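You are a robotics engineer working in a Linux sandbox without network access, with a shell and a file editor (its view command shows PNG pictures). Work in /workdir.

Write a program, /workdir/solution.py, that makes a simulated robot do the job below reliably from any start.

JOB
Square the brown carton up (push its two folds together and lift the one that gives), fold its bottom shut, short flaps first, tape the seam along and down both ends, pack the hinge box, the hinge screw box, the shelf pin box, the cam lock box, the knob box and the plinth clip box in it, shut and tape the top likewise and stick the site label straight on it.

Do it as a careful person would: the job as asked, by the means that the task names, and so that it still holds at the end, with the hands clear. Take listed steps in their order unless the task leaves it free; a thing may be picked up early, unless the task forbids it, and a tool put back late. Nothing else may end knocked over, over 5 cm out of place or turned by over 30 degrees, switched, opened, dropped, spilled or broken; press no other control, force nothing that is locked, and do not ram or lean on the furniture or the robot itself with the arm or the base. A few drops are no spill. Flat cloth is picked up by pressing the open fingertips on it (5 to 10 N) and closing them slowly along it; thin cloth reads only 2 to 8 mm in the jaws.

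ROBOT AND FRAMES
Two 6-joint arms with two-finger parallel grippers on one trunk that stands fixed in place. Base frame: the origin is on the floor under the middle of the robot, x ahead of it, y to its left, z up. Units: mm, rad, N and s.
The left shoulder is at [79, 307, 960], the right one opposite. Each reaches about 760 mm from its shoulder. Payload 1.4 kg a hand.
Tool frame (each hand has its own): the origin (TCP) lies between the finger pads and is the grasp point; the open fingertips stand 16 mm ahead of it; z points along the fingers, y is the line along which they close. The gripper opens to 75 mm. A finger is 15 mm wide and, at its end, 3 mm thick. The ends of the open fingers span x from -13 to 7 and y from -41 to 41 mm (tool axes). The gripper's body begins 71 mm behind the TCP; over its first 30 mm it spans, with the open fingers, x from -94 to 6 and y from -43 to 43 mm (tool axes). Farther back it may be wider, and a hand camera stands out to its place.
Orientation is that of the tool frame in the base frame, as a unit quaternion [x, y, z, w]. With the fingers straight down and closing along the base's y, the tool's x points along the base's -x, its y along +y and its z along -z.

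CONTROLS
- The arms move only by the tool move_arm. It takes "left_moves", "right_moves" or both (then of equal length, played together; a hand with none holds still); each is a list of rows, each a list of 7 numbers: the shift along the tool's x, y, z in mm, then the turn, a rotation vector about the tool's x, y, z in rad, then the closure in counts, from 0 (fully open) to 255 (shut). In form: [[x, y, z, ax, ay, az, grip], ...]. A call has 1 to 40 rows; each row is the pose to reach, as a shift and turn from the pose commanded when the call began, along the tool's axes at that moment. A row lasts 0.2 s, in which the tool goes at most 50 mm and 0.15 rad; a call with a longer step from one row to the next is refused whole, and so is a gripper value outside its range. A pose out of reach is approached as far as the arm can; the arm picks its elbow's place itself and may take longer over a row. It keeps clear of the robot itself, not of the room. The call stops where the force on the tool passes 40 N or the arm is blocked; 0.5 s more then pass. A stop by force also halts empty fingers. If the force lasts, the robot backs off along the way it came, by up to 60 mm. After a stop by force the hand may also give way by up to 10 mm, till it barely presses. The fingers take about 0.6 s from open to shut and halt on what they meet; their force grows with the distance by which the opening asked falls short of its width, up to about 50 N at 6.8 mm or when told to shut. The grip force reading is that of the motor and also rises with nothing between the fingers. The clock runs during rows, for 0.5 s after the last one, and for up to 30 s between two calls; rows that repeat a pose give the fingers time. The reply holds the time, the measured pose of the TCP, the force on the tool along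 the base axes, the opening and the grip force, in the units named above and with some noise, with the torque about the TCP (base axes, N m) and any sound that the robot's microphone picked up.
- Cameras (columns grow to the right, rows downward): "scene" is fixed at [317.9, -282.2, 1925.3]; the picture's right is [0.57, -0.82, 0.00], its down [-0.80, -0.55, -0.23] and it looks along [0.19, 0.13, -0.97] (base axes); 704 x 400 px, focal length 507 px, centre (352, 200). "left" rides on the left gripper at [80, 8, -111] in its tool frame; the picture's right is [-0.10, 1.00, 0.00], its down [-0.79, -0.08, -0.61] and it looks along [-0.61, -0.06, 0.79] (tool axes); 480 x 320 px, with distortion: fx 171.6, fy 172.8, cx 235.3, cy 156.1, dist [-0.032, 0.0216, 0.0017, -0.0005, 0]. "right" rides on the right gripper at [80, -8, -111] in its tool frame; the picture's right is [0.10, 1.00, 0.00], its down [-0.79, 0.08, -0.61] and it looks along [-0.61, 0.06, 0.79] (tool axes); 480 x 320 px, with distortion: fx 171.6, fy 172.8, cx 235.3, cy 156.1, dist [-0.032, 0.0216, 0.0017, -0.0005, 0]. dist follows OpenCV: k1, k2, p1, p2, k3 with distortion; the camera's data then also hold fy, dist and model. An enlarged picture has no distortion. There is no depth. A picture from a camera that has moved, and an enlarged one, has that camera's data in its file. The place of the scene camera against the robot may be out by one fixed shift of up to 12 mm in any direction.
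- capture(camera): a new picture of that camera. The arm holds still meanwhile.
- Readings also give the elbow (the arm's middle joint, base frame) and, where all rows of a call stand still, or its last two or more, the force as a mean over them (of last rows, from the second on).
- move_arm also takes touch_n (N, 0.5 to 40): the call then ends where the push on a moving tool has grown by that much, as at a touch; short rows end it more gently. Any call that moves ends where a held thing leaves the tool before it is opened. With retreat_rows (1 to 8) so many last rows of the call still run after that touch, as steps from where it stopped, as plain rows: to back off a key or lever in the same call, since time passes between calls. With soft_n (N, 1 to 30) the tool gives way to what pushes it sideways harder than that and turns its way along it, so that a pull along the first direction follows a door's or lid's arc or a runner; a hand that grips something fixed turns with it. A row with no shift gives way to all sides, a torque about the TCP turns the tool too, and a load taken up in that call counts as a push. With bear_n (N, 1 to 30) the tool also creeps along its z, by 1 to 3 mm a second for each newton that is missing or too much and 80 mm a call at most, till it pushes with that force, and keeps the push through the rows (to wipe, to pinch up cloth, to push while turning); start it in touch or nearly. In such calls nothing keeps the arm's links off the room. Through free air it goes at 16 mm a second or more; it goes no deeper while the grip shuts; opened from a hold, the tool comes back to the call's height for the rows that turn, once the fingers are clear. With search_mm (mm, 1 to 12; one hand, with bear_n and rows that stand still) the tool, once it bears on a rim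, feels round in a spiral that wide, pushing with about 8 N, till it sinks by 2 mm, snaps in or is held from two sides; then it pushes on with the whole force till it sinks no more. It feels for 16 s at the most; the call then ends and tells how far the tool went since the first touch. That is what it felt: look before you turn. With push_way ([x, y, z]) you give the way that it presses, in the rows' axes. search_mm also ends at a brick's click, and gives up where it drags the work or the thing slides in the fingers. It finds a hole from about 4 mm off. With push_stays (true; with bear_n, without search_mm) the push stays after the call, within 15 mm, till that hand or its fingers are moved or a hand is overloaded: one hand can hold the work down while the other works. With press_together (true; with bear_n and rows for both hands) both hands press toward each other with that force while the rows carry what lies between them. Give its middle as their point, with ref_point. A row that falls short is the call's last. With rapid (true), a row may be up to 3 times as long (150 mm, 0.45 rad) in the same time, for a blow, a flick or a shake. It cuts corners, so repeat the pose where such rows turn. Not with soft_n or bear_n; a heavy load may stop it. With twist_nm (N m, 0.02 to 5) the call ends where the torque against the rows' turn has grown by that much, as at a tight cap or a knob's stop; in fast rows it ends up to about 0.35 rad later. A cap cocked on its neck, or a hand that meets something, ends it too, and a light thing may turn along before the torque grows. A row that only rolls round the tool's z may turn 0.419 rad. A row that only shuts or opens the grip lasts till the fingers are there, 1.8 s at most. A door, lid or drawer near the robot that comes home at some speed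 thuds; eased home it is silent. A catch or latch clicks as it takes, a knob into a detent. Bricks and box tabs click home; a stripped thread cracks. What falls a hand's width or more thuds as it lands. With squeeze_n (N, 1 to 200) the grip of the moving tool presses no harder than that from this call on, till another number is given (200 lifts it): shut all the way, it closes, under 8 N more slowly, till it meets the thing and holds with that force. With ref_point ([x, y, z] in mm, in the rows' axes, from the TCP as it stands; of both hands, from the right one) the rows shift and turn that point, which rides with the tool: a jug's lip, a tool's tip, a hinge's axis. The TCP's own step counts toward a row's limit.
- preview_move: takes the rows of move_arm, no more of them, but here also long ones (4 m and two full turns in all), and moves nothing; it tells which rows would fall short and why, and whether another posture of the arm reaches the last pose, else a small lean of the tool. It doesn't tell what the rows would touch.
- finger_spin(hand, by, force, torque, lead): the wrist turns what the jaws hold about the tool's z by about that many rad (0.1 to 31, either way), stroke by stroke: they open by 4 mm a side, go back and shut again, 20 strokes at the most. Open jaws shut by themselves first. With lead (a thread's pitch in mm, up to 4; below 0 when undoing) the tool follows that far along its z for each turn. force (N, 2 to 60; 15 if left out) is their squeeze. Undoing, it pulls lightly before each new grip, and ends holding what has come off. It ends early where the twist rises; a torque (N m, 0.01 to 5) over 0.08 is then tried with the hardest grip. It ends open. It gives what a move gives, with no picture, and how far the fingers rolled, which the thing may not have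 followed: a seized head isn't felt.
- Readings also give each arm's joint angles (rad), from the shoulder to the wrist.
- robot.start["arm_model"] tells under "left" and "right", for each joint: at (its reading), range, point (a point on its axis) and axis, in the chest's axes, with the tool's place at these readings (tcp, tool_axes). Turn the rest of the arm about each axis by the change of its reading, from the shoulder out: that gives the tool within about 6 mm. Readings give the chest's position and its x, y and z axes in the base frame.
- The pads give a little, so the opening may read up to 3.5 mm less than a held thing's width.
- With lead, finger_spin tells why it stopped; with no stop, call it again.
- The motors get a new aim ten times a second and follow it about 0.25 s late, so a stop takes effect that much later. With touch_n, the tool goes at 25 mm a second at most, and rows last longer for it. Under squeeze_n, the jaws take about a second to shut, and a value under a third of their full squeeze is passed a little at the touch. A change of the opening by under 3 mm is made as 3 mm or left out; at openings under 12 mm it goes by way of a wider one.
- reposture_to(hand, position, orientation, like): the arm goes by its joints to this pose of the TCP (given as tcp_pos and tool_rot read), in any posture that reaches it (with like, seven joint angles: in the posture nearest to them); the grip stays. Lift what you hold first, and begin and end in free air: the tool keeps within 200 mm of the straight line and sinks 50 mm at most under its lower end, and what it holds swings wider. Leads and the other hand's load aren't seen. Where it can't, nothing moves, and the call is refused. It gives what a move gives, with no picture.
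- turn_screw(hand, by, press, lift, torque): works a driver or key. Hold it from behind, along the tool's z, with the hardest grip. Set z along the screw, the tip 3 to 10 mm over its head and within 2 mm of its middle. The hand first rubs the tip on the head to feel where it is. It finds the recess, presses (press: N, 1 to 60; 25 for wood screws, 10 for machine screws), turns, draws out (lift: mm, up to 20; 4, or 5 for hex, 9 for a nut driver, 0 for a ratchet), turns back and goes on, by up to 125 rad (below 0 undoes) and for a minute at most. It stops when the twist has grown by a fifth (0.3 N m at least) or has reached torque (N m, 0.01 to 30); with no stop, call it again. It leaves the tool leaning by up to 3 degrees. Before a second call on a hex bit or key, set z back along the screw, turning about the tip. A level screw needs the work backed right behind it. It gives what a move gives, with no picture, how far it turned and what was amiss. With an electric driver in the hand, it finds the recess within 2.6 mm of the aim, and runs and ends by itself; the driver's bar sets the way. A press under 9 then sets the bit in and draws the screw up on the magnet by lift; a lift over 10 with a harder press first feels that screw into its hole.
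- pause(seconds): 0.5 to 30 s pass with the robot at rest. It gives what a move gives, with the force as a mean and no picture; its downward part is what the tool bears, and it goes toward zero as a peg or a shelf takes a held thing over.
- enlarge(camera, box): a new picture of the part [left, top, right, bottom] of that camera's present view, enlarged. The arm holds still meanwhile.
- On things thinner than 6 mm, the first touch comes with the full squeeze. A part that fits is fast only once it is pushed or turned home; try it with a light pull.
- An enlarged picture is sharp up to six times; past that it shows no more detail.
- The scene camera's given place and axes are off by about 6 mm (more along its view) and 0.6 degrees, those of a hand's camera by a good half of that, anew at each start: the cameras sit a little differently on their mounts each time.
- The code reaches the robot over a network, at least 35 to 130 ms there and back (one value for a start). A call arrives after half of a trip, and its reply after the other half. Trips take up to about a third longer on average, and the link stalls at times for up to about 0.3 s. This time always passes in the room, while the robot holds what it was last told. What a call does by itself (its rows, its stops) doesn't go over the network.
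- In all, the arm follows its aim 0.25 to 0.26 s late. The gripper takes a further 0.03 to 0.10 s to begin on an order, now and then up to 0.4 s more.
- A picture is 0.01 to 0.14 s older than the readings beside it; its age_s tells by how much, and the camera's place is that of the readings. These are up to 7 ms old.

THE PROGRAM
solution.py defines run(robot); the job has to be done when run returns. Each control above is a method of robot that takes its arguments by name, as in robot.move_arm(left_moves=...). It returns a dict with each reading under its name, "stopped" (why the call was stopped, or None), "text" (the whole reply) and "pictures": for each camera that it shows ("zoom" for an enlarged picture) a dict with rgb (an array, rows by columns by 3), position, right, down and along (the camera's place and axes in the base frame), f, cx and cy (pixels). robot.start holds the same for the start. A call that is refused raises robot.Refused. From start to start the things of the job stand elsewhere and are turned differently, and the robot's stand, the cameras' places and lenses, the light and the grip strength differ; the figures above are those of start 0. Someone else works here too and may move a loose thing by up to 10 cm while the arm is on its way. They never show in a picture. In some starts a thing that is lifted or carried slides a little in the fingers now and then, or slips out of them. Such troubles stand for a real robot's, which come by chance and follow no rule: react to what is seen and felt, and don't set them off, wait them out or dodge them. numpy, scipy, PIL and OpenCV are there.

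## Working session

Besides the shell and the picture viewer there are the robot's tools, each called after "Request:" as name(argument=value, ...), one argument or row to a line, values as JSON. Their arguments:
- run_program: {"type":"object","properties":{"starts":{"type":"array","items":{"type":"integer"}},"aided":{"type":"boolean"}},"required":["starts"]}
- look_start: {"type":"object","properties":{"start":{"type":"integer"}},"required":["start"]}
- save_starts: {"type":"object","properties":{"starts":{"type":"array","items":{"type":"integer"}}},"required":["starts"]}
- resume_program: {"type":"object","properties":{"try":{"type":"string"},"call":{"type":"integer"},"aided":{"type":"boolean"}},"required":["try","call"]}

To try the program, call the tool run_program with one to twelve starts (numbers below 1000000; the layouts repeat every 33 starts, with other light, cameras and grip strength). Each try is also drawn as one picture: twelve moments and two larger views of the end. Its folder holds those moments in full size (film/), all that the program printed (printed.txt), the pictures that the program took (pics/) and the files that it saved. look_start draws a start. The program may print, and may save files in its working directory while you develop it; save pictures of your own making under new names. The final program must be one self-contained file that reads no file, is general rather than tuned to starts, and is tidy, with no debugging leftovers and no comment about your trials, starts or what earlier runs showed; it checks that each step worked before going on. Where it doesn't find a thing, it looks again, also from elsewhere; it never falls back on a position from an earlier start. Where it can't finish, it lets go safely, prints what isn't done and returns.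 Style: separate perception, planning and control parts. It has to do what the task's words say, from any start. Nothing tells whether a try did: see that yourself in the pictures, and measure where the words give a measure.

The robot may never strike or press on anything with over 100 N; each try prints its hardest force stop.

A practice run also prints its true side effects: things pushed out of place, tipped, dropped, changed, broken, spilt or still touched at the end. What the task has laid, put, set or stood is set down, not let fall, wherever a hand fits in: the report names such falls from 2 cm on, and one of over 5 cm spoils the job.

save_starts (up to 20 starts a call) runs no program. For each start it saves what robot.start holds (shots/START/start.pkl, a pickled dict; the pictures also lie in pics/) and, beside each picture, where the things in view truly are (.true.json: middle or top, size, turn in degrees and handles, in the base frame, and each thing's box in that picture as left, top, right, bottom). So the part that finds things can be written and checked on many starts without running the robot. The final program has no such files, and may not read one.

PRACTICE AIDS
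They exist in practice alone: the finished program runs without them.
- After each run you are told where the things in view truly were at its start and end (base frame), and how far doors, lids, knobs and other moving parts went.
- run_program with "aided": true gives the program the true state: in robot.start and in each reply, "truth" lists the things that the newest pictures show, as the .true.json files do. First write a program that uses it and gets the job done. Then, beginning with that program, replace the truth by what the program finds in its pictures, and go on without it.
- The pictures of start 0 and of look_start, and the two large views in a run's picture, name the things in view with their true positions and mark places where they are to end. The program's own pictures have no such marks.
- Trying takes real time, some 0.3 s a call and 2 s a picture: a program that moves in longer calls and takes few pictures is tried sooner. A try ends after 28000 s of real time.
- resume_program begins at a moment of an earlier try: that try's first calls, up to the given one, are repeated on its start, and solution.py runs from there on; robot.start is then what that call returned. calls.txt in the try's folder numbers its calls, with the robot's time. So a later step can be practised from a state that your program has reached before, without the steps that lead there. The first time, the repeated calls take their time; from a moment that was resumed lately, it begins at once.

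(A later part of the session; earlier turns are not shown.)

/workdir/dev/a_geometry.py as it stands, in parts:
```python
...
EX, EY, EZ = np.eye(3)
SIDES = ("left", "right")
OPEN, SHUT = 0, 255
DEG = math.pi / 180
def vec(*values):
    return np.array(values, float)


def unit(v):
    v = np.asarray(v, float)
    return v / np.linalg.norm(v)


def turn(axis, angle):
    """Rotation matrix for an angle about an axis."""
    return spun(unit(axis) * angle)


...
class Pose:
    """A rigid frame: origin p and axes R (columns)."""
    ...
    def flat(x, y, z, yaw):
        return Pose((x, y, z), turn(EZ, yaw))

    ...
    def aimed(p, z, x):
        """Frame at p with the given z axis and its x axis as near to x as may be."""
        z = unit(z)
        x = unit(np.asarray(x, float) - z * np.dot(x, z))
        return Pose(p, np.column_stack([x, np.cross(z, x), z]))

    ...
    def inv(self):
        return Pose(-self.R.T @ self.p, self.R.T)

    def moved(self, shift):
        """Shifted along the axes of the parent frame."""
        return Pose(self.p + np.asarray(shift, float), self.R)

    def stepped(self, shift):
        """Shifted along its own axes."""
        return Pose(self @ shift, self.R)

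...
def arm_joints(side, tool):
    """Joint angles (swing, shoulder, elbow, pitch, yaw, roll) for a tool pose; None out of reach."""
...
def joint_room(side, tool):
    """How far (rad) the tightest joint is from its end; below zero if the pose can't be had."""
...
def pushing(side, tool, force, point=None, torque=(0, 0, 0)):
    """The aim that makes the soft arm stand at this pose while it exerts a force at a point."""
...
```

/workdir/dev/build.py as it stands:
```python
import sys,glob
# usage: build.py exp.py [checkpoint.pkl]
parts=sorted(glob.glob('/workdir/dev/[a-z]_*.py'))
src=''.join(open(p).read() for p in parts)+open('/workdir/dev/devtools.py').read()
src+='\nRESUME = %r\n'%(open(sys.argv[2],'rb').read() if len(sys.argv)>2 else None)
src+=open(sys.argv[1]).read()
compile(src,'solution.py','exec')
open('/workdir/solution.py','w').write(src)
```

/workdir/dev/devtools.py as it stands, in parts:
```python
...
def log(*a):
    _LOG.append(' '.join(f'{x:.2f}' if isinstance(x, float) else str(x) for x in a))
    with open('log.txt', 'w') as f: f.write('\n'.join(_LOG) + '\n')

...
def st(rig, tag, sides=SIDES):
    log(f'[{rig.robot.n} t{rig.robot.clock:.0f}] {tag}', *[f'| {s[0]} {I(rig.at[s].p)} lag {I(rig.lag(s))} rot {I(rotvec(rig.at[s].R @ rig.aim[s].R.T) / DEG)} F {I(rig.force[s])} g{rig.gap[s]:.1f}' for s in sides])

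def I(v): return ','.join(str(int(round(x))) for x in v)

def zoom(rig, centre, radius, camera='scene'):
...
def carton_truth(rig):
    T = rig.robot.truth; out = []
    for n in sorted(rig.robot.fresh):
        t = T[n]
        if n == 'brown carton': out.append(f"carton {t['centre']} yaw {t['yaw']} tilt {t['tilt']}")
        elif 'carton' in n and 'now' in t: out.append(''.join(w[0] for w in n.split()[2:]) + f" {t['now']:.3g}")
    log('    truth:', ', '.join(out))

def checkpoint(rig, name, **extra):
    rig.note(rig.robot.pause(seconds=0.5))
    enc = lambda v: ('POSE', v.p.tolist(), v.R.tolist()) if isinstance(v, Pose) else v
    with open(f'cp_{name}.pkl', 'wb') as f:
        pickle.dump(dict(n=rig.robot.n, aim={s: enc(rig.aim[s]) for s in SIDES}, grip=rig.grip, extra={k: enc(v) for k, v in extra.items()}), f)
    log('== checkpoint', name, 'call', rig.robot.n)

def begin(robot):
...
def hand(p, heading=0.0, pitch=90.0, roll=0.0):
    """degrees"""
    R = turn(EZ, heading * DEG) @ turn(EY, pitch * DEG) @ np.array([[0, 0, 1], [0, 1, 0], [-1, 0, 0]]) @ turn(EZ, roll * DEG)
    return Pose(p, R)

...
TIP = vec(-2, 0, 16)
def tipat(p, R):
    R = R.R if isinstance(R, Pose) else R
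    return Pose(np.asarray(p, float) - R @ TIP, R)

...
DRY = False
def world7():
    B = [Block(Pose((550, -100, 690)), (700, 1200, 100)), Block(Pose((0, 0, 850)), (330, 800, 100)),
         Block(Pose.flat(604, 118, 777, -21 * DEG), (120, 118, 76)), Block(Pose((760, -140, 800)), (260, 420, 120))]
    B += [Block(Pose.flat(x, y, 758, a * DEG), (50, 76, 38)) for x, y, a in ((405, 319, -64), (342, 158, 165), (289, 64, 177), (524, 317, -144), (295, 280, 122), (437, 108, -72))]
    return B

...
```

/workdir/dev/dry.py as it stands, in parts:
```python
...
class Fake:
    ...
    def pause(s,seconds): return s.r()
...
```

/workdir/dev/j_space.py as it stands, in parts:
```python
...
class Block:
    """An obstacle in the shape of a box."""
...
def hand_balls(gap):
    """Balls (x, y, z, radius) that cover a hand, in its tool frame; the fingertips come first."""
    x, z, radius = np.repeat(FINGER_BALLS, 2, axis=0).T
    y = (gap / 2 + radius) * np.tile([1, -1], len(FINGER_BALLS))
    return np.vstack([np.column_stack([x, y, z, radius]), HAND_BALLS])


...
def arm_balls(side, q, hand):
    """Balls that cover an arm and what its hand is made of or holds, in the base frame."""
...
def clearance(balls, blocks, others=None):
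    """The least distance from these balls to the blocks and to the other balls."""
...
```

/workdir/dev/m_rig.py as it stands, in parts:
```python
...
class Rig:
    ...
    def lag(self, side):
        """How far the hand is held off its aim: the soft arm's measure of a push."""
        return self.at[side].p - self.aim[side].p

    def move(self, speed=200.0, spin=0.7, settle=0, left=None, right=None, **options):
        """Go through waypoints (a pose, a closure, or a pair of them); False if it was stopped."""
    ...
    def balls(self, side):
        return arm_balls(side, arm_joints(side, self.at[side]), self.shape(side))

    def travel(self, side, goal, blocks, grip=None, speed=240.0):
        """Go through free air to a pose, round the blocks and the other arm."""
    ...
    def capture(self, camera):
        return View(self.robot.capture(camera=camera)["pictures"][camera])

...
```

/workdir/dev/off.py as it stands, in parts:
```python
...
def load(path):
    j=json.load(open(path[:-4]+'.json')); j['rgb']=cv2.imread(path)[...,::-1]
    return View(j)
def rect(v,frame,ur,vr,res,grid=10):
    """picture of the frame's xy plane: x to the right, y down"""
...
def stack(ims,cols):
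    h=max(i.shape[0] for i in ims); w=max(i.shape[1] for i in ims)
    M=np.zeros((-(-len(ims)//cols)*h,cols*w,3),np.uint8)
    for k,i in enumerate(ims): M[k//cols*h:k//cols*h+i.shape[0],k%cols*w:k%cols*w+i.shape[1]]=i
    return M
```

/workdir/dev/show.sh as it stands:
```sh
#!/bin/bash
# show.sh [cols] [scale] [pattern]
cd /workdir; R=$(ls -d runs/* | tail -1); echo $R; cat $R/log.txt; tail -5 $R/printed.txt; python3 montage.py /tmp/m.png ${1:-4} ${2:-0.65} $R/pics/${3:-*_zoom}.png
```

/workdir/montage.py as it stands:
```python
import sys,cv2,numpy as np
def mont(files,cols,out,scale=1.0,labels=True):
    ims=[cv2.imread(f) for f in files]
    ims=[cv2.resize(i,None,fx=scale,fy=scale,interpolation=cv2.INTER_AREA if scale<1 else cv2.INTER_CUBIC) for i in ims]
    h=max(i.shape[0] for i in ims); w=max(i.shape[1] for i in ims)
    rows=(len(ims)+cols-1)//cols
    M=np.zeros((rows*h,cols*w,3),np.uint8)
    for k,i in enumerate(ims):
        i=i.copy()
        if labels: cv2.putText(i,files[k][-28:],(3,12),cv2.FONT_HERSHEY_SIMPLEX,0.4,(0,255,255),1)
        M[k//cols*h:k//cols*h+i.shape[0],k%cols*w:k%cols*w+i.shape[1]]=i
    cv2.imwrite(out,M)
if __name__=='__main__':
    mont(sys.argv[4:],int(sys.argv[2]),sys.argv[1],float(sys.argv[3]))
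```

Request:
resume_program(
  try="012_start7",
  call=21,
  aided=true,
)

```text
start 7: the program ran to its end; ended at 51 s after 22 calls; force stops 0; side effects: site carton right is still touched; site carton left is still touched; picture: runs/017_start7/film.png
truly, at the start (base frame, mm): brown carton middle [411.0, -120.0, 742.0], turned -90.0 degrees; hinge box middle [405.0, 319.0, 758.0], turned -64.0 degrees; brown carton inside top [366.0, -120.0, 828.0], turned -90.0 degrees; hinge screw box middle [342.0, 158.0, 756.0], turned 165.0 degrees; shelf pin box middle [289.0, 64.0, 754.0], turned 177.0 degrees; cam lock box middle [524.0, 317.0, 757.0], turned -144.0 degrees; knob box middle [295.0, 280.0, 759.0], turned 122.0 degrees; plinth clip box middle [437.0, 108.0, 757.0], turned -72.0 degrees; site label middle [580.0, 127.0, 815.0], turned -111.0 degrees; brown carton left bottom flap middle [321.0, -84.0, 749.0], turned to 0.0 degrees (shut 90.0, open 0.0); brown carton front bottom flap middle [317.0, -119.0, 742.0], turned to 0.0 degrees (shut 90.0, open 0.0); brown carton left wall middle [411.0, -85.0, 749.0], turned to 2.0 degrees (shut 90.0, open 0.0); brown carton back bottom flap middle [316.0, -289.0, 752.0], turned to 0.0 degrees (shut 90.0, open 0.0); brown carton left top flap middle [501.0, -86.0, 749.0], turned to 0.0 degrees (shut 90.0, open 0.0); brown carton front top flap middle [505.0, -121.0, 742.0], turned to 0.0 degrees (shut 90.0, open 0.0); brown carton back wall middle [410.0, -290.0, 752.0], turned to 178.0 degrees (shut 90.0, open 0.0)
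truly, at the end (base frame, mm): brown carton middle [417.0, -104.0, 781.0], turned -87.0 degrees; hinge box middle [405.0, 319.0, 758.0], turned -64.0 degrees; brown carton inside top [371.0, -78.0, 863.0], turned -87.0 degrees; hinge screw box middle [342.0, 158.0, 756.0], turned 165.0 degrees; shelf pin box middle [289.0, 64.0, 754.0], turned 177.0 degrees; cam lock box middle [524.0, 317.0, 757.0], turned -144.0 degrees; knob box middle [295.0, 280.0, 759.0], turned 122.0 degrees; plinth clip box middle [437.0, 108.0, 757.0], turned -72.0 degrees; site label middle [580.0, 127.0, 815.0], turned -111.0 degrees; brown carton left wall middle [413.0, -14.0, 825.0], turned to 52.8 degrees (shut 90.0, open 0.0); brown carton left bottom flap middle [323.0, -19.0, 825.0], turned to 0.0 degrees (shut 90.0, open 0.0); brown carton right wall middle [425.0, -245.0, 902.0], turned to 52.8 degrees (shut 90.0, open 0.0); brown carton left top flap middle [502.0, -10.0, 825.0], turned to 0.0 degrees (shut 90.0, open 0.0); brown carton right bottom flap middle [335.0, -249.0, 902.0], turned to -0.0 degrees (shut 90.0, open 0.0); brown carton right top flap middle [515.0, -240.0, 902.0], turned to -0.0 degrees (shut 90.0, open 0.0); brown carton front bottom flap middle [324.0, -109.0, 781.0], turned to 0.1 degrees (shut 90.0, open 0.0)
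truly, parts that move: brown carton left bottom flap turns from 90 (shut) to 0 (open) degrees: 0 at the start, 0 to 0 on the way, 0 at the end; brown carton front bottom flap turns from 90 (shut) to 0 (open) degrees: 0 at the start, 0 to 0.1 on the way, 0.1 at the end; brown carton left wall turns from 90 (shut) to 0 (open) degrees: 2 at the start, 2 to 69.7 on the way, 52.8 at the end; brown carton back bottom flap turns from 90 (shut) to 0 (open) degrees: 0 at the start, 0 to 0 on the way, 0 at the end; brown carton left top flap turns from 90 (shut) to 0 (open) degrees: 0 at the start, 0 to 0 on the way, 0 at the end; brown carton front top flap turns from 90 (shut) to 0 (open) degrees: 0 at the start, 0 to 0.1 on the way, 0.1 at the end; brown carton back wall turns from 90 (shut) to 0 (open) degrees: 178 at the start, 110.3 to 178 on the way, 118.8 at the end; brown carton right wall turns from 90 (shut) to 0 (open) degrees: 64.7 at the start, 52.8 to 69.7 on the way, 52.8 at the end
```

```bash
cd /workdir && dev/show.sh 3 1 '*_right'
```

```text
runs/017_start7
plan right 9,17 (15, 45)
plan left 20,32 (40, 30, -150)
[25 t42] 45 | l 405,5,826 lag 1,2,1 rot 0,0,0 F -1,0,1 g0.0 | r 401,-322,822 lag 0,-2,0 rot 0,0,0 F -1,-2,0 g70.2
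    truth: carton [410.0, -119.0, 742.0] yaw -91.0 tilt 0, bw 115, fbf 0.1, lbf 0, ltf 0, lw 64.7, rbf -0, rtf -0, rw 64.7
[29 t44] 30 | l 405,5,826 lag 1,2,1 rot 0,0,0 F -1,1,2 g0.0 | r 401,-307,823 lag 1,-3,2 rot 0,0,0 F -1,-1,1 g70.2
    truth: carton [410.0, -119.0, 742.0] yaw -91.0 tilt 0, bbf 0, bw 113, lbf 0, ltf 0, lw 66.7, rbf -0, rtf -0, rw 66.7
[32 t46] 15 | l 405,5,826 lag 1,2,1 rot 0,0,0 F 0,0,2 g0.0 | r 401,-291,822 lag 0,-2,0 rot 0,0,0 F 0,-1,0 g70.2
    truth: carton [410.0, -111.0, 742.0] yaw -91.0 tilt 0, bw 111, fbf 0.1, lbf 0, ltf 0, lw 69.3, rbf -0, rtf -0, rw 69.3
[35 t48] 0 | l 405,6,826 lag 1,2,1 rot 0,0,0 F 0,2,2 g0.0 | r 406,-279,821 lag 4,-5,-1 rot 0,0,-1 F 1,-2,0 g70.2
    truth: carton [418.0, -111.0, 747.0] yaw -87.0 tilt 3, bw 110, fbf 0.1, lbf 0, ltf 0, lw 69.7, rbf -0, rtf -0, rw 69.7
[38 t49] -15 | l 406,6,826 lag 1,3,1 rot 0,0,0 F 0,1,1 g0.0 | r 405,-264,821 lag 4,-5,-1 rot 0,0,-1 F 1,-3,0 g70.2
    truth: carton [418.0, -108.0, 765.0] yaw -87.0 tilt 11, bw 119, lbf 0, ltf 0, lw 61.2, rbf -0, rtf -0, rw 61.2
[41 t51] -35 | l 406,6,826 lag 1,3,1 rot 0,0,0 F 0,2,1 g0.0 | r 404,-244,821 lag 2,-5,-1 rot 0,0,-1 F 1,-2,0 g70.2
    truth: fbf 0.1, ftf 0.1, lbf 0, ltf 0, lw 52.8, rbf -0, rtf -0, rw 52.8
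```

View /tmp/m.png

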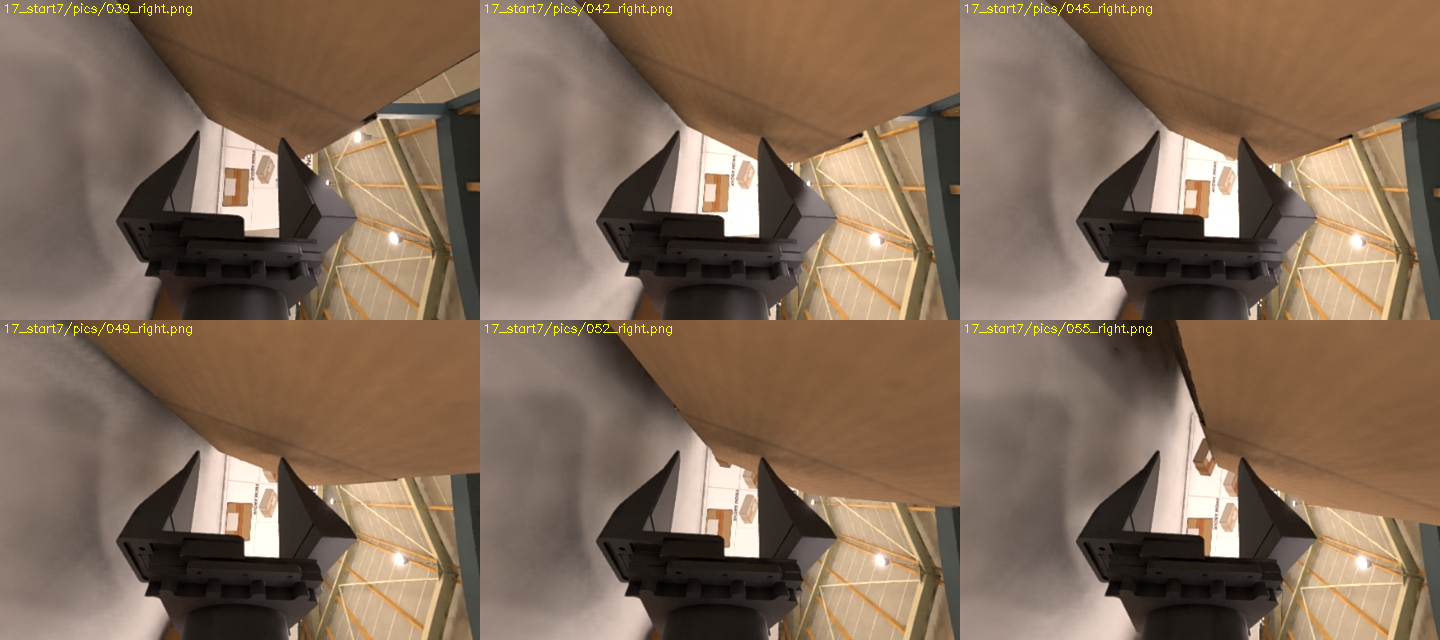

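```bash
cd /workdir/dev && cat > exp/e7.py <<'E'
def run(robot):
    rig,X=begin(robot); C=Pose.flat(410,-119,740,-1*DEG)
    def L(y,z,f=0,up=0,lean=20): return pushing('left',tipat(C@(0,y,z),C.R@turn(EX,-lean*DEG)@hand((0,0,0),0,80,0).R),C.R@vec(0,-f,up),C@(0,y,z))
    def R(y,z,f=0,up=0,lean=4): return pushing('right',tipat(C@(0,y,z),C.R@turn(EX,lean*DEG)@hand((0,0,0),0,88,0).R),C.R@vec(0,f,up),C@(0,y,z))
    def arc(a):
        y,z=-120-170*math.cos(a*DEG),4+170*math.sin(a*DEG)
        return R(y-8,z-12,0,0,np.interp(a,[12,70,120],[4,0,-5]))
    def ang(tag):
        rig.capture('scene'); T=rig.robot.truth
        n=[n for n in rig.robot.fresh if n.endswith('wall')][0]
        log(tag,n[13:],T[n]['now'] if 'back' not in n else 180-T[n]['now'],T.get('brown carton',{}).get('tilt'),I(rig.lag('right')),round(rig.robot.clock))
    rig.move(left=[L(140,30,0,0,45),L(132,1,0,-3,45),L(132,1,0,-8,45)],right=[R(-215,230),R(-215,150)],speed=100)
    for a,hold in ((95,0),(95,20),(125,0),(125,0),(125,20)):
        rig.move(right=[arc(x) for x in np.linspace(62,a,10)],speed=80,settle=1); ang(f'at {a}')
        if hold: rig.robot.pause(seconds=hold)
        rig.move(right=[arc(x) for x in np.linspace(a,60,10)],speed=80,settle=1); ang(f'   back after {hold}')
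E
python3 build.py exp/e7.py ../runs/012_start7/cp_sq.pkl
```

```text
(no output)
```

Request:
resume_program(
  try="012_start7",
  call=21,
  aided=true,
)

```text
start 7: the program ran to its end; ended at 110 s after 23 calls; force stops 0; side effects: none; picture: runs/018_start7/film.png
truly, at the start (base frame, mm): brown carton middle [411.0, -120.0, 742.0], turned -90.0 degrees; hinge box middle [405.0, 319.0, 758.0], turned -64.0 degrees; brown carton inside top [366.0, -120.0, 828.0], turned -90.0 degrees; hinge screw box middle [342.0, 158.0, 756.0], turned 165.0 degrees; shelf pin box middle [289.0, 64.0, 754.0], turned 177.0 degrees; cam lock box middle [524.0, 317.0, 757.0], turned -144.0 degrees; knob box middle [295.0, 280.0, 759.0], turned 122.0 degrees; plinth clip box middle [437.0, 108.0, 757.0], turned -72.0 degrees; site label middle [580.0, 127.0, 815.0], turned -111.0 degrees; brown carton left bottom flap middle [321.0, -84.0, 749.0], turned to 0.0 degrees (shut 90.0, open 0.0); brown carton front bottom flap middle [317.0, -119.0, 742.0], turned to 0.0 degrees (shut 90.0, open 0.0); brown carton left wall middle [411.0, -85.0, 749.0], turned to 2.0 degrees (shut 90.0, open 0.0); brown carton back bottom flap middle [316.0, -289.0, 752.0], turned to 0.0 degrees (shut 90.0, open 0.0); brown carton left top flap middle [501.0, -86.0, 749.0], turned to 0.0 degrees (shut 90.0, open 0.0); brown carton front top flap middle [505.0, -121.0, 742.0], turned to 0.0 degrees (shut 90.0, open 0.0); brown carton back wall middle [410.0, -290.0, 752.0], turned to 178.0 degrees (shut 90.0, open 0.0)
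truly, at the end (base frame, mm): brown carton middle [410.0, -119.0, 742.0], turned -90.0 degrees; hinge box middle [405.0, 319.0, 758.0], turned -64.0 degrees; hinge screw box middle [342.0, 158.0, 756.0], turned 165.0 degrees; shelf pin box middle [289.0, 64.0, 754.0], turned 177.0 degrees; cam lock box middle [524.0, 317.0, 757.0], turned -144.0 degrees; knob box middle [295.0, 280.0, 759.0], turned 122.0 degrees; plinth clip box middle [437.0, 108.0, 757.0], turned -72.0 degrees; site label middle [580.0, 127.0, 815.0], turned -111.0 degrees; brown carton left wall middle [410.0, -26.0, 824.0], turned to 69.8 degrees (shut 90.0, open 0.0); brown carton right wall middle [412.0, -270.0, 823.0], turned to 69.8 degrees (shut 90.0, open 0.0); brown carton left bottom flap middle [320.0, -27.0, 824.0], turned to 0.0 degrees (shut 90.0, open 0.0); brown carton right bottom flap middle [322.0, -270.0, 823.0], turned to -0.0 degrees (shut 90.0, open 0.0); brown carton left top flap middle [500.0, -25.0, 824.0], turned to 0.0 degrees (shut 90.0, open 0.0); brown carton right top flap middle [502.0, -269.0, 823.0], turned to -0.0 degrees (shut 90.0, open 0.0); brown carton back wall middle [411.0, -177.0, 905.0], turned to 110.2 degrees (shut 90.0, open 0.0); brown carton front bottom flap middle [317.0, -119.0, 742.0], turned to 0.1 degrees (shut 90.0, open 0.0)
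truly, parts that move: brown carton left bottom flap turns from 90 (shut) to 0 (open) degrees: 0 at the start, 0 to 0 on the way, 0 at the end; brown carton front bottom flap turns from 90 (shut) to 0 (open) degrees: 0 at the start, 0 to 0.1 on the way, 0.1 at the end; brown carton left wall turns from 90 (shut) to 0 (open) degrees: 2 at the start, 2 to 125.4 on the way, 69.8 at the end; brown carton back bottom flap turns from 90 (shut) to 0 (open) degrees: 0 at the start, 0 to 0 on the way, 0 at the end; brown carton left top flap turns from 90 (shut) to 0 (open) degrees: 0 at the start, 0 to 0 on the way, 0 at the end; brown carton front top flap turns from 90 (shut) to 0 (open) degrees: 0 at the start, 0 to 0 on the way, 0 at the end; brown carton back wall turns from 90 (shut) to 0 (open) degrees: 178 at the start, 54.6 to 178 on the way, 110.2 at the end; brown carton right wall turns from 90 (shut) to 0 (open) degrees: 64.7 at the start, 64.7 to 125.4 on the way, 69.8 at the end
```

```bash
cd /workdir && dev/show.sh 4 0.5 '*_scene'
```

```text
runs/018_start7
at 95 left wall 89.80 None 1,-2,2 39
   back after 0 left wall 64.80 None 1,1,2 41
at 95 left wall 89.60 None -1,-1,3 44
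   back after 20 left wall 64.80 None 0,2,3 67
at 125 left wall 125.40 None 1,-11,3 70
   back after 0 left wall 67.00 None 2,2,3 74
at 125 left wall 125.00 None -1,-11,3 78
   back after 0 left wall 68.10 None -1,-1,4 82
at 125 left wall 124.70 None 0,-12,3 85
   back after 20 left wall 69.80 None 0,0,3 110
```

```bash
cd /workdir/dev
cat >> j_space.py <<'E'


def ease(side, poses, shape, blocks, others=None, floor=-math.inf):
    """How comfortable these poses are: about 1 with good room at the joints and round the arm."""
    score = math.inf
    for pose in poses:
        score = min(score, joint_room(side, pose) / (14 * DEG))
        if score <= max(floor, -1):
            return score
    for k, pose in enumerate(poses):
        near = blocks[k] if isinstance(blocks[0], list) else blocks
        score = min(score, clearance(arm_balls(side, arm_joints(side, pose), shape), near, others) / 22)
        if score <= floor:
            break
    return score


def choose(side, options, poses_of, shape, blocks, others=None, cost=lambda option: 0.0):
    """The option whose poses are easiest, less its cost; and that ease."""
    best, best_value, best_ease = None, -math.inf, -math.inf
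    for price, _, option in sorted((cost(option), k, option) for k, option in enumerate(options)):
        if 1 - price <= best_value:
            break
        found = min(1.0, ease(side, poses_of(option), shape, blocks, others, best_value + price))
        if found - price > best_value:
            best, best_value, best_ease = option, found - price, found
    return best, best_ease
E
cat >> devtools.py <<'E'

ATTITUDES = [hand((0, 0, 0), h, p, r).R for p in range(0, 91, 15) for h in (range(-150, 151, 15) if p < 90 else (0,)) for r in range(-180, 180, 30)]
def attitude(side, tips, blocks, want, gap=0, others=None, skip=8, tag=''):
    want = unit(want)
    R, e = choose(side, ATTITUDES, lambda R: [tipat(p, R) for p in tips], hand_balls(gap)[skip:], blocks, others, lambda R: 0.6 * math.acos(min(1, R[:, 2] @ want)))
    log('plan', tag, side, f'ease {e:.2f} z', I(R[:, 2] * 100), 'x', I(R[:, 0] * 100))
    return R

def tube(rig):
    """lying tube from the truth: base frame on the table and wall angle"""
    rig.capture('scene'); T = rig.robot.truth
    if DRY: return Pose.flat(410, -219, 740, 0), 88 * DEG
    t = T['brown carton left wall']; a = t['axis']; C = Pose.flat(*t['pivot'][:2], 740, math.atan2(-a[1], -a[0]))
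    ang = t['now'] * DEG
    log('    tube', 'brown carton left wall' in rig.robot.fresh, t['now'], t['pivot'], t['centre'], a)
    c = Pose(t['centre'][:2] + [740], C.R).stepped((0, 85 * math.cos(ang) - 122, 0))
    return c, ang
E
cat > exp/e8.py <<'E'
import itertools
def run(robot):
    rig,X=begin(robot); C=Pose.flat(410,-119,740,-1*DEG)
    B=world7()+[Block(Pose((440,-525,769)),(330,125,58))]
    def look(tag): st(rig,tag); zoom(rig,(400,-220,860),220); carton_truth(rig)
    def L(C,y,z,lean=45): return tipat(C@(0,y,z),C.R@turn(EX,-lean*DEG)@hand((0,0,0),0,80,0).R)
    def arc(C,a,lean=15):
        y,z=-120-145*math.cos(a*DEG)-7*math.sin(a*DEG),4+145*math.sin(a*DEG)-7*math.cos(a*DEG)
        return tipat(C@(0,y,z),C.R@turn(EX,lean*DEG)@hand((0,0,0),0,85,0).R)
    rig.move(left=[L(C,140,30),L(C,128,10)],right=[arc(C,50).moved((0,0,90)),arc(C,50)],speed=100)
    rig.move(right=[arc(C,a) for a in range(50,91,10)],speed=80)
    C1=Pose.flat(410,-215,740,-8*DEG)
    rig.move(left=L(C1,128,10),right=arc(C1,90),speed=60); look('slid')
    rig.move(right=[arc(C1,a) for a in (80,70,58)],speed=80); rig.move(left=L(C1,170,60))
    C,a=tube(rig); log(C.p,C.yaw/DEG)
    walls=[Block(C.stepped((0,0,130)),(272,500,100)),Block(C.stepped((0,190,80)),(272,150,130))]
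    p=C@(-120,30,4)
    R=attitude('left',[p,p+C.R@vec(-50,0,30)],B+walls,(0.6,-0.3,-0.7),others=rig.balls('right'))
    rig.travel('left',tipat(p+C.R@vec(-50,0,30),R),B+[Block(C.stepped((0,-35,80)),(272,320,170))])
    rig.move(left=[tipat(p+EZ*15,R),tipat(p-EZ*5,R),pushing('left',tipat(p,R),-10*EZ,p)],speed=60,settle=1); look('anchor')
    rig.move(right=[arc(C,a) for a in (70,80,90,100,110,120,130,140,146)],speed=80,settle=5); look('over')
    rig.move(right=[arc(C,a) for a in range(140,69,-10)],speed=80); look('back')
    rig.move(left=[tipat(p+EZ*15,R),tipat(p+C.R@vec(-50,0,30),R)],speed=100)
    C,a=tube(rig)
    checkpoint(rig,'sq2',C=C)
E
python3 build.py exp/e8.py ../runs/012_start7/cp_sq.pkl && time python3 dry.py
```

```text
plan  left ease -0.85 z 43,-25,-87 x 6,97,-25
dry ok 28 s
real	0m1.743s
user	0m1.681s
sys	0m0.105s
```

```bash
cd /workdir/dev && cat > t.py <<'E'
exec(open('off.py').read())
ims=[rect(load(f'../shots/{s}/pics/000_scene.png'),Pose.aimed((0,0,890),-EZ,-EY),(-500,500),(-300,150),2.0,50) for s in (7,9,3)]
cv2.imwrite('/tmp/m.png',stack(ims,3))
E
python3 t.py
```

```text
(no output)
```

View /tmp/m.png

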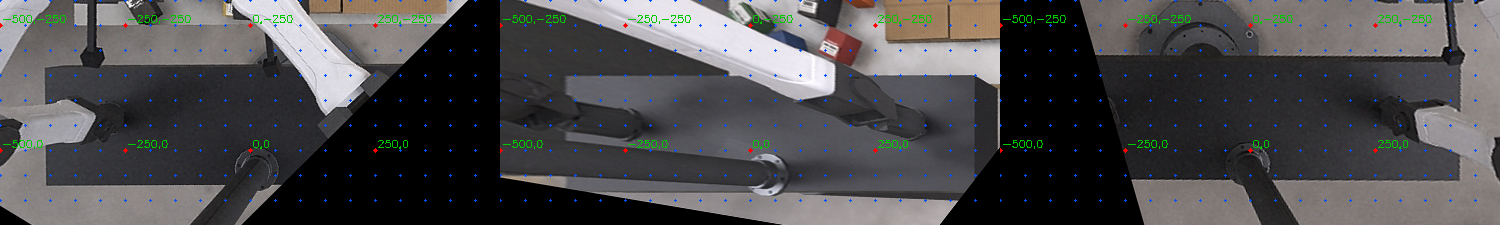

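```bash
cd /workdir/dev && cat >> off.py <<'E'
def truth(s):
    T={}
    for c in ('left','right','scene'): T.update({t['name']:t for t in json.load(open(f'/workdir/shots/{s}/pics/000_{c}.true.json'))['things']})
    return T
E
cat > t.py <<'E'
exec(open('off.py').read())
ims=[]
for s in range(20):
    t=truth(s)['brown carton']
    im=rect(load(f'../shots/{s}/pics/000_scene.png'),Pose.aimed((0,0,750),-EZ,-EY),(-450,850),(-950,-150),4.1,0)
    for x in range(200,901,100):
        for y in range(-400,801,100): cv2.circle(im,(int((y+450)/4.1),int((950-x)/4.1)),2 if (x,y)==(400,300) else 1,(0,0,255) if (x,y)==(400,300) else (255,80,0),-1)
    cv2.putText(im,f"{s}: {I(t['centre'][:2])} {t['yaw']+90:.0f}",(2,190),0,0.45,(0,255,255),1); ims.append(im)
cv2.imwrite('/tmp/m.png',stack(ims,5))
E
python3 t.py
```

```text
Traceback (most recent call last):
  File "/workdir/dev/t.py", line 4, in <module>
    t=truth(s)['brown carton']
      ~~~~~~~~^^^^^^^^^^^^^^^^
KeyError: 'brown carton'
```

View /tmp/m.png

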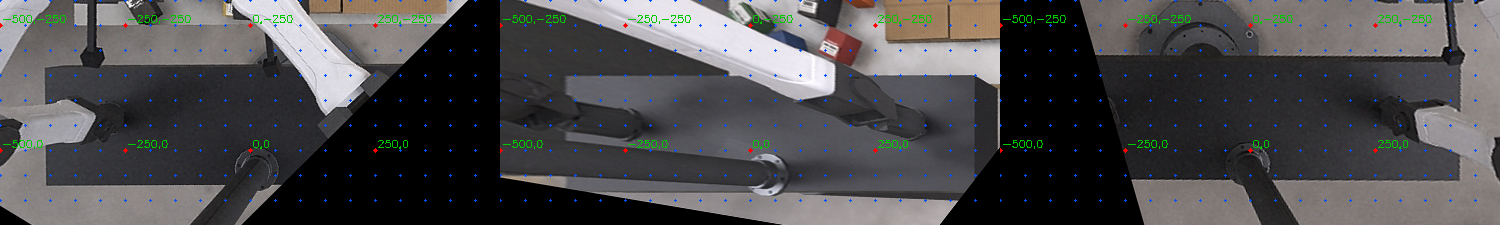

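```bash
cd /workdir/dev && cat >> off.py <<'E'
def flat_truth(s):
    T=truth(s)
    if 'brown carton' in T: t=T['brown carton']; return Pose.flat(*t['centre'][:2],740,(t['yaw']+90)*DEG)
    for n,off in (('back wall',170),('left wall',-35)):
        if 'brown carton '+n in T:
            t=T['brown carton '+n]; a=t['axis']; return Pose.flat(*t['centre'][:2],740,math.atan2(-a[1],-a[0])).stepped((0,off,0))
    t=T['brown carton inside']; return Pose.flat(*t['top'][:2],740,(t['yaw']+90)*DEG).stepped((45,0,0))
E
sed -i "s/t=truth(s)\['brown carton'\]/C=flat_truth(s)/; s/{I(t\['centre'\]\[:2\])} {t\['yaw'\]+90:.0f}/{I(C.p[:2])} {C.yaw\/DEG:.0f}/" t.py; python3 t.py
```

```text
(no output)
```

View /tmp/m.png

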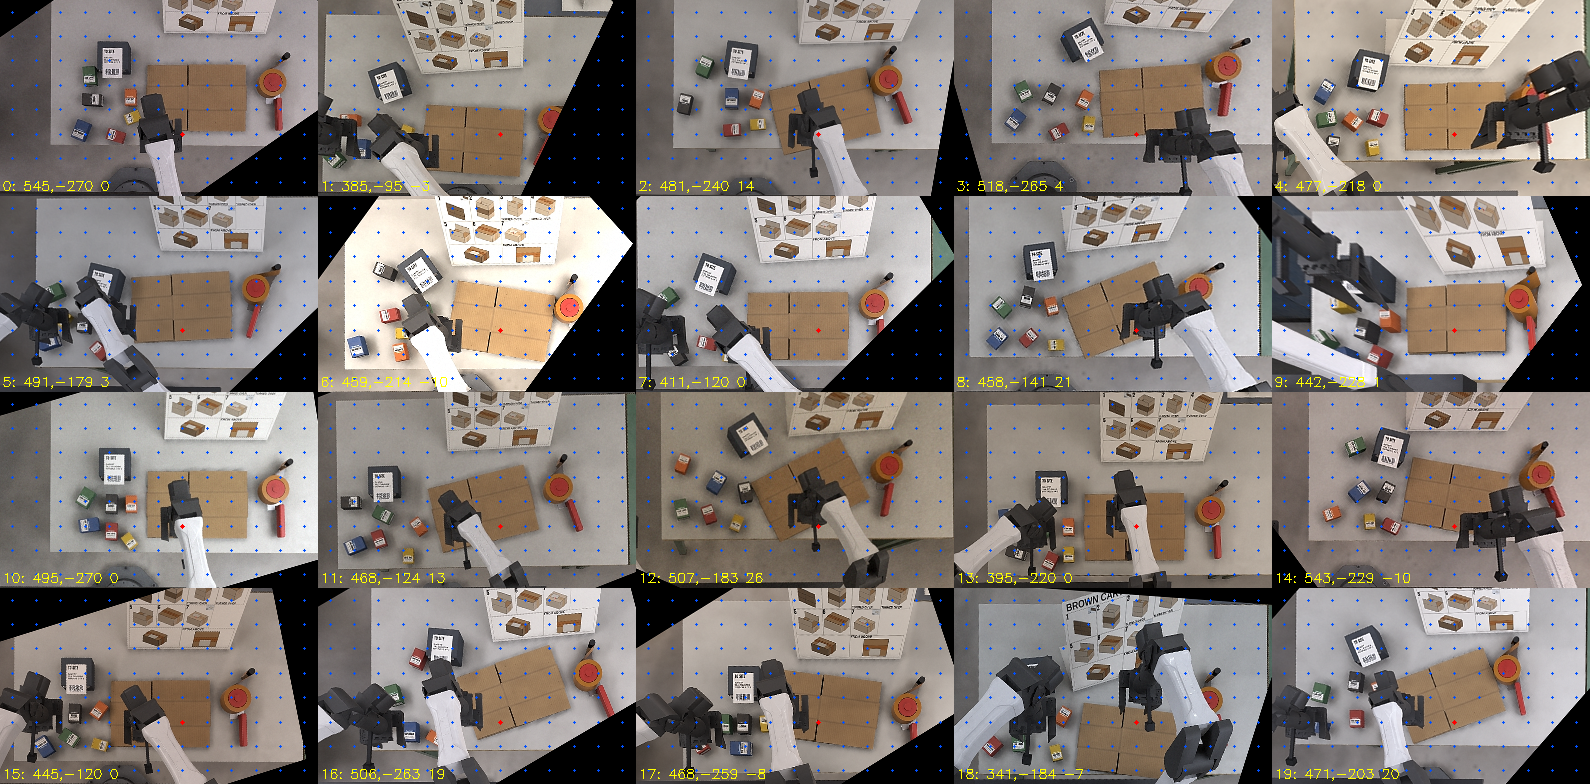

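```bash
cd /workdir/dev
cat > exp/e9.py <<'E'
def run(robot):
    rig,X=begin(robot); C=X['C']
    def H(s,y,z,f,up,lean,off):
        sg=1 if s=='right' else -1
        P=tipat(C@(0,y,z),C.R@turn(EX,sg*lean*DEG)@hand((0,0,0),0,88 if sg>0 else 80,0).R).stepped((0,off,0))
        return pushing(s,P,C.R@vec(0,f*sg,up),C@(0,y,z))
    tip=lambda s,off=0: C.inv()@(rig.at[s]@(TIP-EY*off))
    def ang():
        rig.capture('scene'); T=rig.robot.truth
        n=[n for n in rig.robot.fresh if n.endswith('wall')][0]
        return T[n]['now'] if 'back' not in n else round(180-T[n]['now'],1)
    yl,yr=135,-280
    for ll,rl,op in ((10,10,0),(20,4,0),(20,16,1),(0,0,0),(35,4,0),(10,16,1)):
        off=37.5*op; g=OPEN if op else SHUT
        rig.move(left=[H('left',yl+12,30,0,0,ll,0),H('left',yl+12,1.7,0,0,ll,0),H('left',yl,1.7,0,-2,ll,0),H('left',yl,1.7,2,-8,ll,0)],
                 right=[(H('right',yr-15,50,0,0,rl,off),g),H('right',yr-15,0,0,0,rl,off),H('right',yr,0,0,0,rl,off),H('right',yr,0,5,-1,rl,off)],speed=60)
        out=[]
        for f in (9,14,19,25):
            h=18
            rig.move(left=H('left',yl,1.7,f-2,-8,ll,0),right=H('right',yr,h,f,0.5-f*h/410,rl,off),speed=60,settle=8)
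            a=ang(); out.append(f'{f}N:{a} ({I(tip("left")[1:])} {I(tip("right",off)[1:])})')
            if a>6: break
        log(ll,rl,op,*out)
        rig.move(left=H('left',yl+5,1.7,0,-4,ll,0),right=H('right',yr-15,15,0,0,rl,off),speed=200,settle=3)
        rig.move(right=H('right',yr-15,60,0,0,rl,off)); a=ang(); log('    rest',a)
        if a>5:
            rig.move(right=[(H('right',-150,120,0,0,rl,0),SHUT),H('right',-100,5,0,0,rl,0),H('right',-100,5,0,0,rl,0),H('right',-150,60,0,0,rl,0)],speed=100); log('    flattened',ang())
E
python3 build.py exp/e9.py ../runs/009_start7/cp_met.pkl
```

```text
(no output)
```

Request:
resume_program(
  try="009_start7",
  call=6,
  aided=true,
)

```text
start 7: the program ran to its end; ended at 121 s after 72 calls; force stops 0; side effects: site carton left is still touched; picture: runs/019_start7/film.png
truly, at the start (base frame, mm): brown carton middle [411.0, -120.0, 742.0], turned -90.0 degrees; hinge box middle [405.0, 319.0, 758.0], turned -64.0 degrees; brown carton inside top [366.0, -120.0, 828.0], turned -90.0 degrees; hinge screw box middle [342.0, 158.0, 756.0], turned 165.0 degrees; shelf pin box middle [289.0, 64.0, 754.0], turned 177.0 degrees; cam lock box middle [524.0, 317.0, 757.0], turned -144.0 degrees; knob box middle [295.0, 280.0, 759.0], turned 122.0 degrees; plinth clip box middle [437.0, 108.0, 757.0], turned -72.0 degrees; site label middle [580.0, 127.0, 815.0], turned -111.0 degrees; brown carton left bottom flap middle [321.0, -84.0, 749.0], turned to 0.0 degrees (shut 90.0, open 0.0); brown carton front bottom flap middle [317.0, -119.0, 742.0], turned to 0.0 degrees (shut 90.0, open 0.0); brown carton left wall middle [411.0, -85.0, 749.0], turned to 2.0 degrees (shut 90.0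, open 0.0); brown carton back bottom flap middle [316.0, -289.0, 752.0], turned to 0.0 degrees (shut 90.0, open 0.0); brown carton left top flap middle [501.0, -86.0, 749.0], turned to 0.0 degrees (shut 90.0, open 0.0); brown carton front top flap middle [505.0, -121.0, 742.0], turned to 0.0 degrees (shut 90.0, open 0.0); brown carton back wall middle [410.0, -290.0, 752.0], turned to 178.0 degrees (shut 90.0, open 0.0)
truly, at the end (base frame, mm): brown carton middle [417.0, -44.0, 742.0], turned -102.0 degrees; hinge box middle [405.0, 319.0, 758.0], turned -64.0 degrees; brown carton inside top [373.0, -35.0, 828.0], turned -102.0 degrees; hinge screw box middle [342.0, 158.0, 756.0], turned 165.0 degrees; shelf pin box middle [268.0, 149.0, 754.0], turned 177.0 degrees; cam lock box middle [524.0, 317.0, 757.0], turned -144.0 degrees; knob box middle [295.0, 280.0, 759.0], turned 122.0 degrees; plinth clip box middle [442.0, 130.0, 757.0], turned -97.0 degrees; site label middle [581.0, 128.0, 815.0], turned -112.0 degrees; brown carton left wall middle [424.0, -10.0, 749.0], turned to 2.0 degrees (shut 90.0, open 0.0); brown carton left bottom flap middle [336.0, 9.0, 748.0], turned to 0.2 degrees (shut 90.0, open 0.0); brown carton front bottom flap middle [325.0, -25.0, 742.0], turned to 0.0 degrees (shut 90.0, open 0.0); brown carton left top flap middle [512.0, -28.0, 748.0], turned to 0.2 degrees (shut 90.0, open 0.0); brown carton front top flap middle [509.0, -63.0, 742.0], turned to 0.1 degrees (shut 90.0, open 0.0); brown carton right top flap middle [462.0, -263.0, 745.0], turned to -0.0 degrees (shut 90.0, open 0.0); red tape gun middle [453.0, -515.0, 769.0], turned 1.0 degrees
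truly, parts that move: brown carton left bottom flap turns from 90 (shut) to 0 (open) degrees: 0 at the start, 0 to 0.2 on the way, 0.2 at the end; brown carton front bottom flap turns from 90 (shut) to 0 (open) degrees: 0 at the start, 0 to 0 on the way, 0 at the end; brown carton left wall turns from 90 (shut) to 0 (open) degrees: 2 at the start, 2 to 2.3 on the way, 2 at the end; brown carton back bottom flap turns from 90 (shut) to 0 (open) degrees: 0 at the start, 0 to 0.3 on the way, 0.3 at the end; brown carton left top flap turns from 90 (shut) to 0 (open) degrees: 0 at the start, 0 to 0.2 on the way, 0.2 at the end; brown carton front top flap turns from 90 (shut) to 0 (open) degrees: 0 at the start, 0 to 0.1 on the way, 0.1 at the end; brown carton back wall turns from 90 (shut) to 0 (open) degrees: 178 at the start, 177.7 to 178 on the way, 178 at the end; brown carton right wall turns from 90 (shut) to 0 (open) degrees: 2 at the start, 2 to 2.3 on the way, 2 at the end
```

```bash
cd /workdir && dev/show.sh 4 0.5 '*_scene'
```

```text
runs/019_start7
10 10 0 9N:2.0 (143,1 -266,16) 14N:2.0 (141,2 -265,19) 19N:2.0 (139,2 -263,19) 25N:2.0 (137,3 -260,21)
    rest 2.00
20 4 0 9N:2.0 (143,2 -266,15) 14N:2.0 (142,2 -264,17) 19N:2.0 (140,3 -262,18) 25N:2.0 (138,4 -260,19)
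    rest 2.00
20 16 1 9N:2.0 (139,7 -266,16) 14N:2.0 (137,8 -264,17) 19N:2.0 (135,8 -263,17) 25N:2.3 (25,50 -157,39)
    rest 2.00
0 0 0 9N:2.0 (96,11 -233,15) 14N:2.0 (60,13 -207,19) 19N:2.0 (25,21 -180,25) 25N:2.0 (-14,39 -153,34)
    rest 2.00
35 4 0 9N:2.0 (120,12 -233,17) 14N:2.0 (103,13 -207,23) 19N:2.0 (84,19 -182,30) 25N:2.0 (60,36 -153,40)
    rest 2.00
10 16 1 9N:2.0 (105,11 -230,20) 14N:2.0 (74,13 -204,27) 19N:2.0 (43,26 -179,34) 25N:2.0 (6,48 -150,44)
    rest 2.00
```

```bash
cd /workdir/dev && cat > exp/e9.py <<'E'
def run(robot):
    rig,X=begin(robot); C=X['C']
    def H(s,y,z,f=0,up=0):
        sg=1 if s=='right' else -1
        P=tipat(C@(0,y,z+z0[s]),C.R@turn(EX,sg*lean[s]*DEG)@hand((0,0,0),0,90,0).R)
        return pushing(s,P,C.R@vec(0,f*sg,up),C@(0,y,z))
    tip=lambda s: C.inv()@(rig.at[s]@TIP)-EZ*z0[s]
    def ang():
        rig.capture('scene'); T=rig.robot.truth
        n=[n for n in rig.robot.fresh if n.endswith('wall')][0]
        return T[n]['now'] if 'back' not in n else round(180-T[n]['now'],1), T['brown carton left wall']['centre'][2]
    for ll,rl,hr in ((40,35,7),(40,35,4.5),(20,4,0)):
        lean=dict(left=ll,right=rl); z0=dict(left=0,right=0)
        rig.move(left=H('left',150,40),right=H('right',-310,40),speed=100)
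        C,a=tube(rig)
        rig.move(left=[H('left',138,15),H('left',138,-3)],right=[H('right',-300,15),H('right',-300,-3)],speed=40,settle=2)
        z0={s:tip(s)[2] for s in SIDES}; log(ll,rl,hr,'z0',*z0.values())
        rig.move(left=H('left',138,0,0,-8),right=H('right',-300,hr),speed=40,settle=2); e=tip('right')[2]-hr
        rig.move(right=H('right',-245,hr-e),speed=30,settle=2); yl,yr,zr=tip('left')[1],tip('right')[1],tip('right')[2]; log('  met',tip('left'),tip('right'),e)
        rig.move(left=H('left',yl,0,7,-8),right=H('right',yr,zr,9,0),speed=60)
        out=[]
        for f,h in ((9,20),(14,20),(19,20),(25,20),(25,35),(25,60)):
            rig.move(left=H('left',yl,0,f-2,-8),right=H('right',yr,zr+h,f,0.5-f*h/410),speed=60,settle=5)
            a=ang(); out.append(f'{f}N:{a} ({I(tip("left")[1:])} {I(tip("right")[1:])})')
            if a[0]>4: break
        log('  ',*out); zoom(rig,rig.at['right'].p,35,'right'); zoom(rig,rig.at['left'].p,35,'left')
        rig.move(left=[H('left',yl,0,3,-6),H('left',yl,0,0,-4)],right=[H('right',yr,zr+3,3),H('right',yr-25,15)],speed=200,settle=3)
E
python3 build.py exp/e9.py ../runs/009_start7/cp_met.pkl
```

```text
(no output)
```

Request:
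resume_program(
  try="009_start7",
  call=6,
  aided=true,
)

```text
start 7: the program crashed; ended at 59 s after 39 calls; force stops 0; side effects: none; picture: runs/020_start7/film.png
truly, at the start (base frame, mm): brown carton middle [411.0, -120.0, 742.0], turned -90.0 degrees; hinge box middle [405.0, 319.0, 758.0], turned -64.0 degrees; brown carton inside top [366.0, -120.0, 828.0], turned -90.0 degrees; hinge screw box middle [342.0, 158.0, 756.0], turned 165.0 degrees; shelf pin box middle [289.0, 64.0, 754.0], turned 177.0 degrees; cam lock box middle [524.0, 317.0, 757.0], turned -144.0 degrees; knob box middle [295.0, 280.0, 759.0], turned 122.0 degrees; plinth clip box middle [437.0, 108.0, 757.0], turned -72.0 degrees; site label middle [580.0, 127.0, 815.0], turned -111.0 degrees; brown carton left bottom flap middle [321.0, -84.0, 749.0], turned to 0.0 degrees (shut 90.0, open 0.0); brown carton front bottom flap middle [317.0, -119.0, 742.0], turned to 0.0 degrees (shut 90.0, open 0.0); brown carton left wall middle [411.0, -85.0, 749.0], turned to 2.0 degrees (shut 90.0, open 0.0); brown carton back bottom flap middle [316.0, -289.0, 752.0], turned to 0.0 degrees (shut 90.0, open 0.0); brown carton left top flap middle [501.0, -86.0, 749.0], turned to 0.0 degrees (shut 90.0, open 0.0); brown carton front top flap middle [505.0, -121.0, 742.0], turned to 0.0 degrees (shut 90.0, open 0.0); brown carton back wall middle [410.0, -290.0, 752.0], turned to 178.0 degrees (shut 90.0, open 0.0)
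truly, at the end (base frame, mm): brown carton middle [406.0, -153.0, 742.0], turned -87.0 degrees; hinge box middle [405.0, 319.0, 758.0], turned -64.0 degrees; brown carton inside top [361.0, -156.0, 828.0], turned -87.0 degrees; hinge screw box middle [342.0, 158.0, 756.0], turned 165.0 degrees; shelf pin box middle [289.0, 64.0, 754.0], turned 177.0 degrees; cam lock box middle [524.0, 317.0, 757.0], turned -144.0 degrees; knob box middle [295.0, 280.0, 759.0], turned 122.0 degrees; plinth clip box middle [437.0, 108.0, 757.0], turned -72.0 degrees; site label middle [580.0, 127.0, 815.0], turned -111.0 degrees; brown carton left wall middle [404.0, -118.0, 749.0], turned to 2.0 degrees (shut 90.0, open 0.0); brown carton left bottom flap middle [314.0, -123.0, 749.0], turned to 0.0 degrees (shut 90.0, open 0.0); brown carton back wall middle [414.0, -323.0, 752.0], turned to 178.0 degrees (shut 90.0, open 0.0); brown carton left top flap middle [494.0, -114.0, 749.0], turned to 0.0 degrees (shut 90.0, open 0.0); brown carton front bottom flap middle [312.0, -158.0, 742.0], turned to 0.0 degrees (shut 90.0, open 0.0); brown carton back bottom flap middle [320.0, -328.0, 752.0], turned to 0.0 degrees (shut 90.0, open 0.0); brown carton front top flap middle [499.0, -149.0, 742.0], turned to 0.0 degrees (shut 90.0, open 0.0)
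truly, parts that move: brown carton left bottom flap turns from 90 (shut) to 0 (open) degrees: 0 at the start, 0 to 0 on the way, 0 at the end; brown carton front bottom flap turns from 90 (shut) to 0 (open) degrees: 0 at the start, 0 to 0 on the way, 0 at the end; brown carton left wall turns from 90 (shut) to 0 (open) degrees: 2 at the start, 2 to 2 on the way, 2 at the end; brown carton back bottom flap turns from 90 (shut) to 0 (open) degrees: 0 at the start, 0 to 0 on the way, 0 at the end; brown carton left top flap turns from 90 (shut) to 0 (open) degrees: 0 at the start, 0 to 0 on the way, 0 at the end; brown carton front top flap turns from 90 (shut) to 0 (open) degrees: 0 at the start, 0 to 0 on the way, 0 at the end; brown carton back wall turns from 90 (shut) to 0 (open) degrees: 178 at the start, 178 to 178 on the way, 178 at the end; brown carton right wall turns from 90 (shut) to 0 (open) degrees: 2 at the start, 2 to 2 on the way, 2 at the end
Traceback (most recent call last):
  File "solution.py", line 605, in run
    rig.move(left=H('left',yl,0,f-2,-8),right=H('right',yr,zr+h,f,0.5-f*h/410),speed=60,settle=5)
    ~~~~~~~~^^^^^^^^^^^^^^^^^^^^^^^^^^^^^^^^^^^^^^^^^^^^^^^^^^^^^^^^^^^^^^^^^^^^^^^^^^^^^^^^^^^^^
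  File "solution.py", line 348, in move
    raise Trouble(f"the {side} hand cannot reach that far")
<run_path>.Trouble: the right hand cannot reach that far
```

```bash
cd /workdir && dev/show.sh 3 1
```

```text
runs/020_start7
    tube True 2.00 [411.0, -157.0, 750.0] [411.0, -72.0, 749.0] [-1.0, 0.0, 0.0]
40 35 7 z0 3.11 11.81
  met [  1.7 139.2  -1.9] [  -2.2 -246.4    6.2] -1.60
   9N:(2.0, 749.0) (137,0 -204,42) 14N:(2.0, 749.0) (114,2 -184,52) 19N:(2.0, 753.0) (97,9 -165,66) 25N:(2.0, 749.0) (74,26 -142,81) 25N:(2.0, 749.0) (74,26 -142,89) 25N:(2.0, 749.0) (74,26 -144,112)
    tube True 2.00 [408.0, -189.0, 750.0] [405.0, -104.0, 749.0] [-1.0, -0.04, 0.0]
40 35 4.50 z0 2.91 21.60
  met [  2.1 138.7  -2. ] [  -2.4 -245.9    1.7] 0.76
    rig.move(left=H('left',yl,0,f-2,-8),right=H('right',yr,zr+h,f,0.5-f*h/410),speed=60,settle=5)
    ~~~~~~~~^^^^^^^^^^^^^^^^^^^^^^^^^^^^^^^^^^^^^^^^^^^^^^^^^^^^^^^^^^^^^^^^^^^^^^^^^^^^^^^^^^^^^
  File "solution.py", line 348, in move
    raise Trouble(f"the {side} hand cannot reach that far")
<run_path>.Trouble: the right hand cannot reach that far
```

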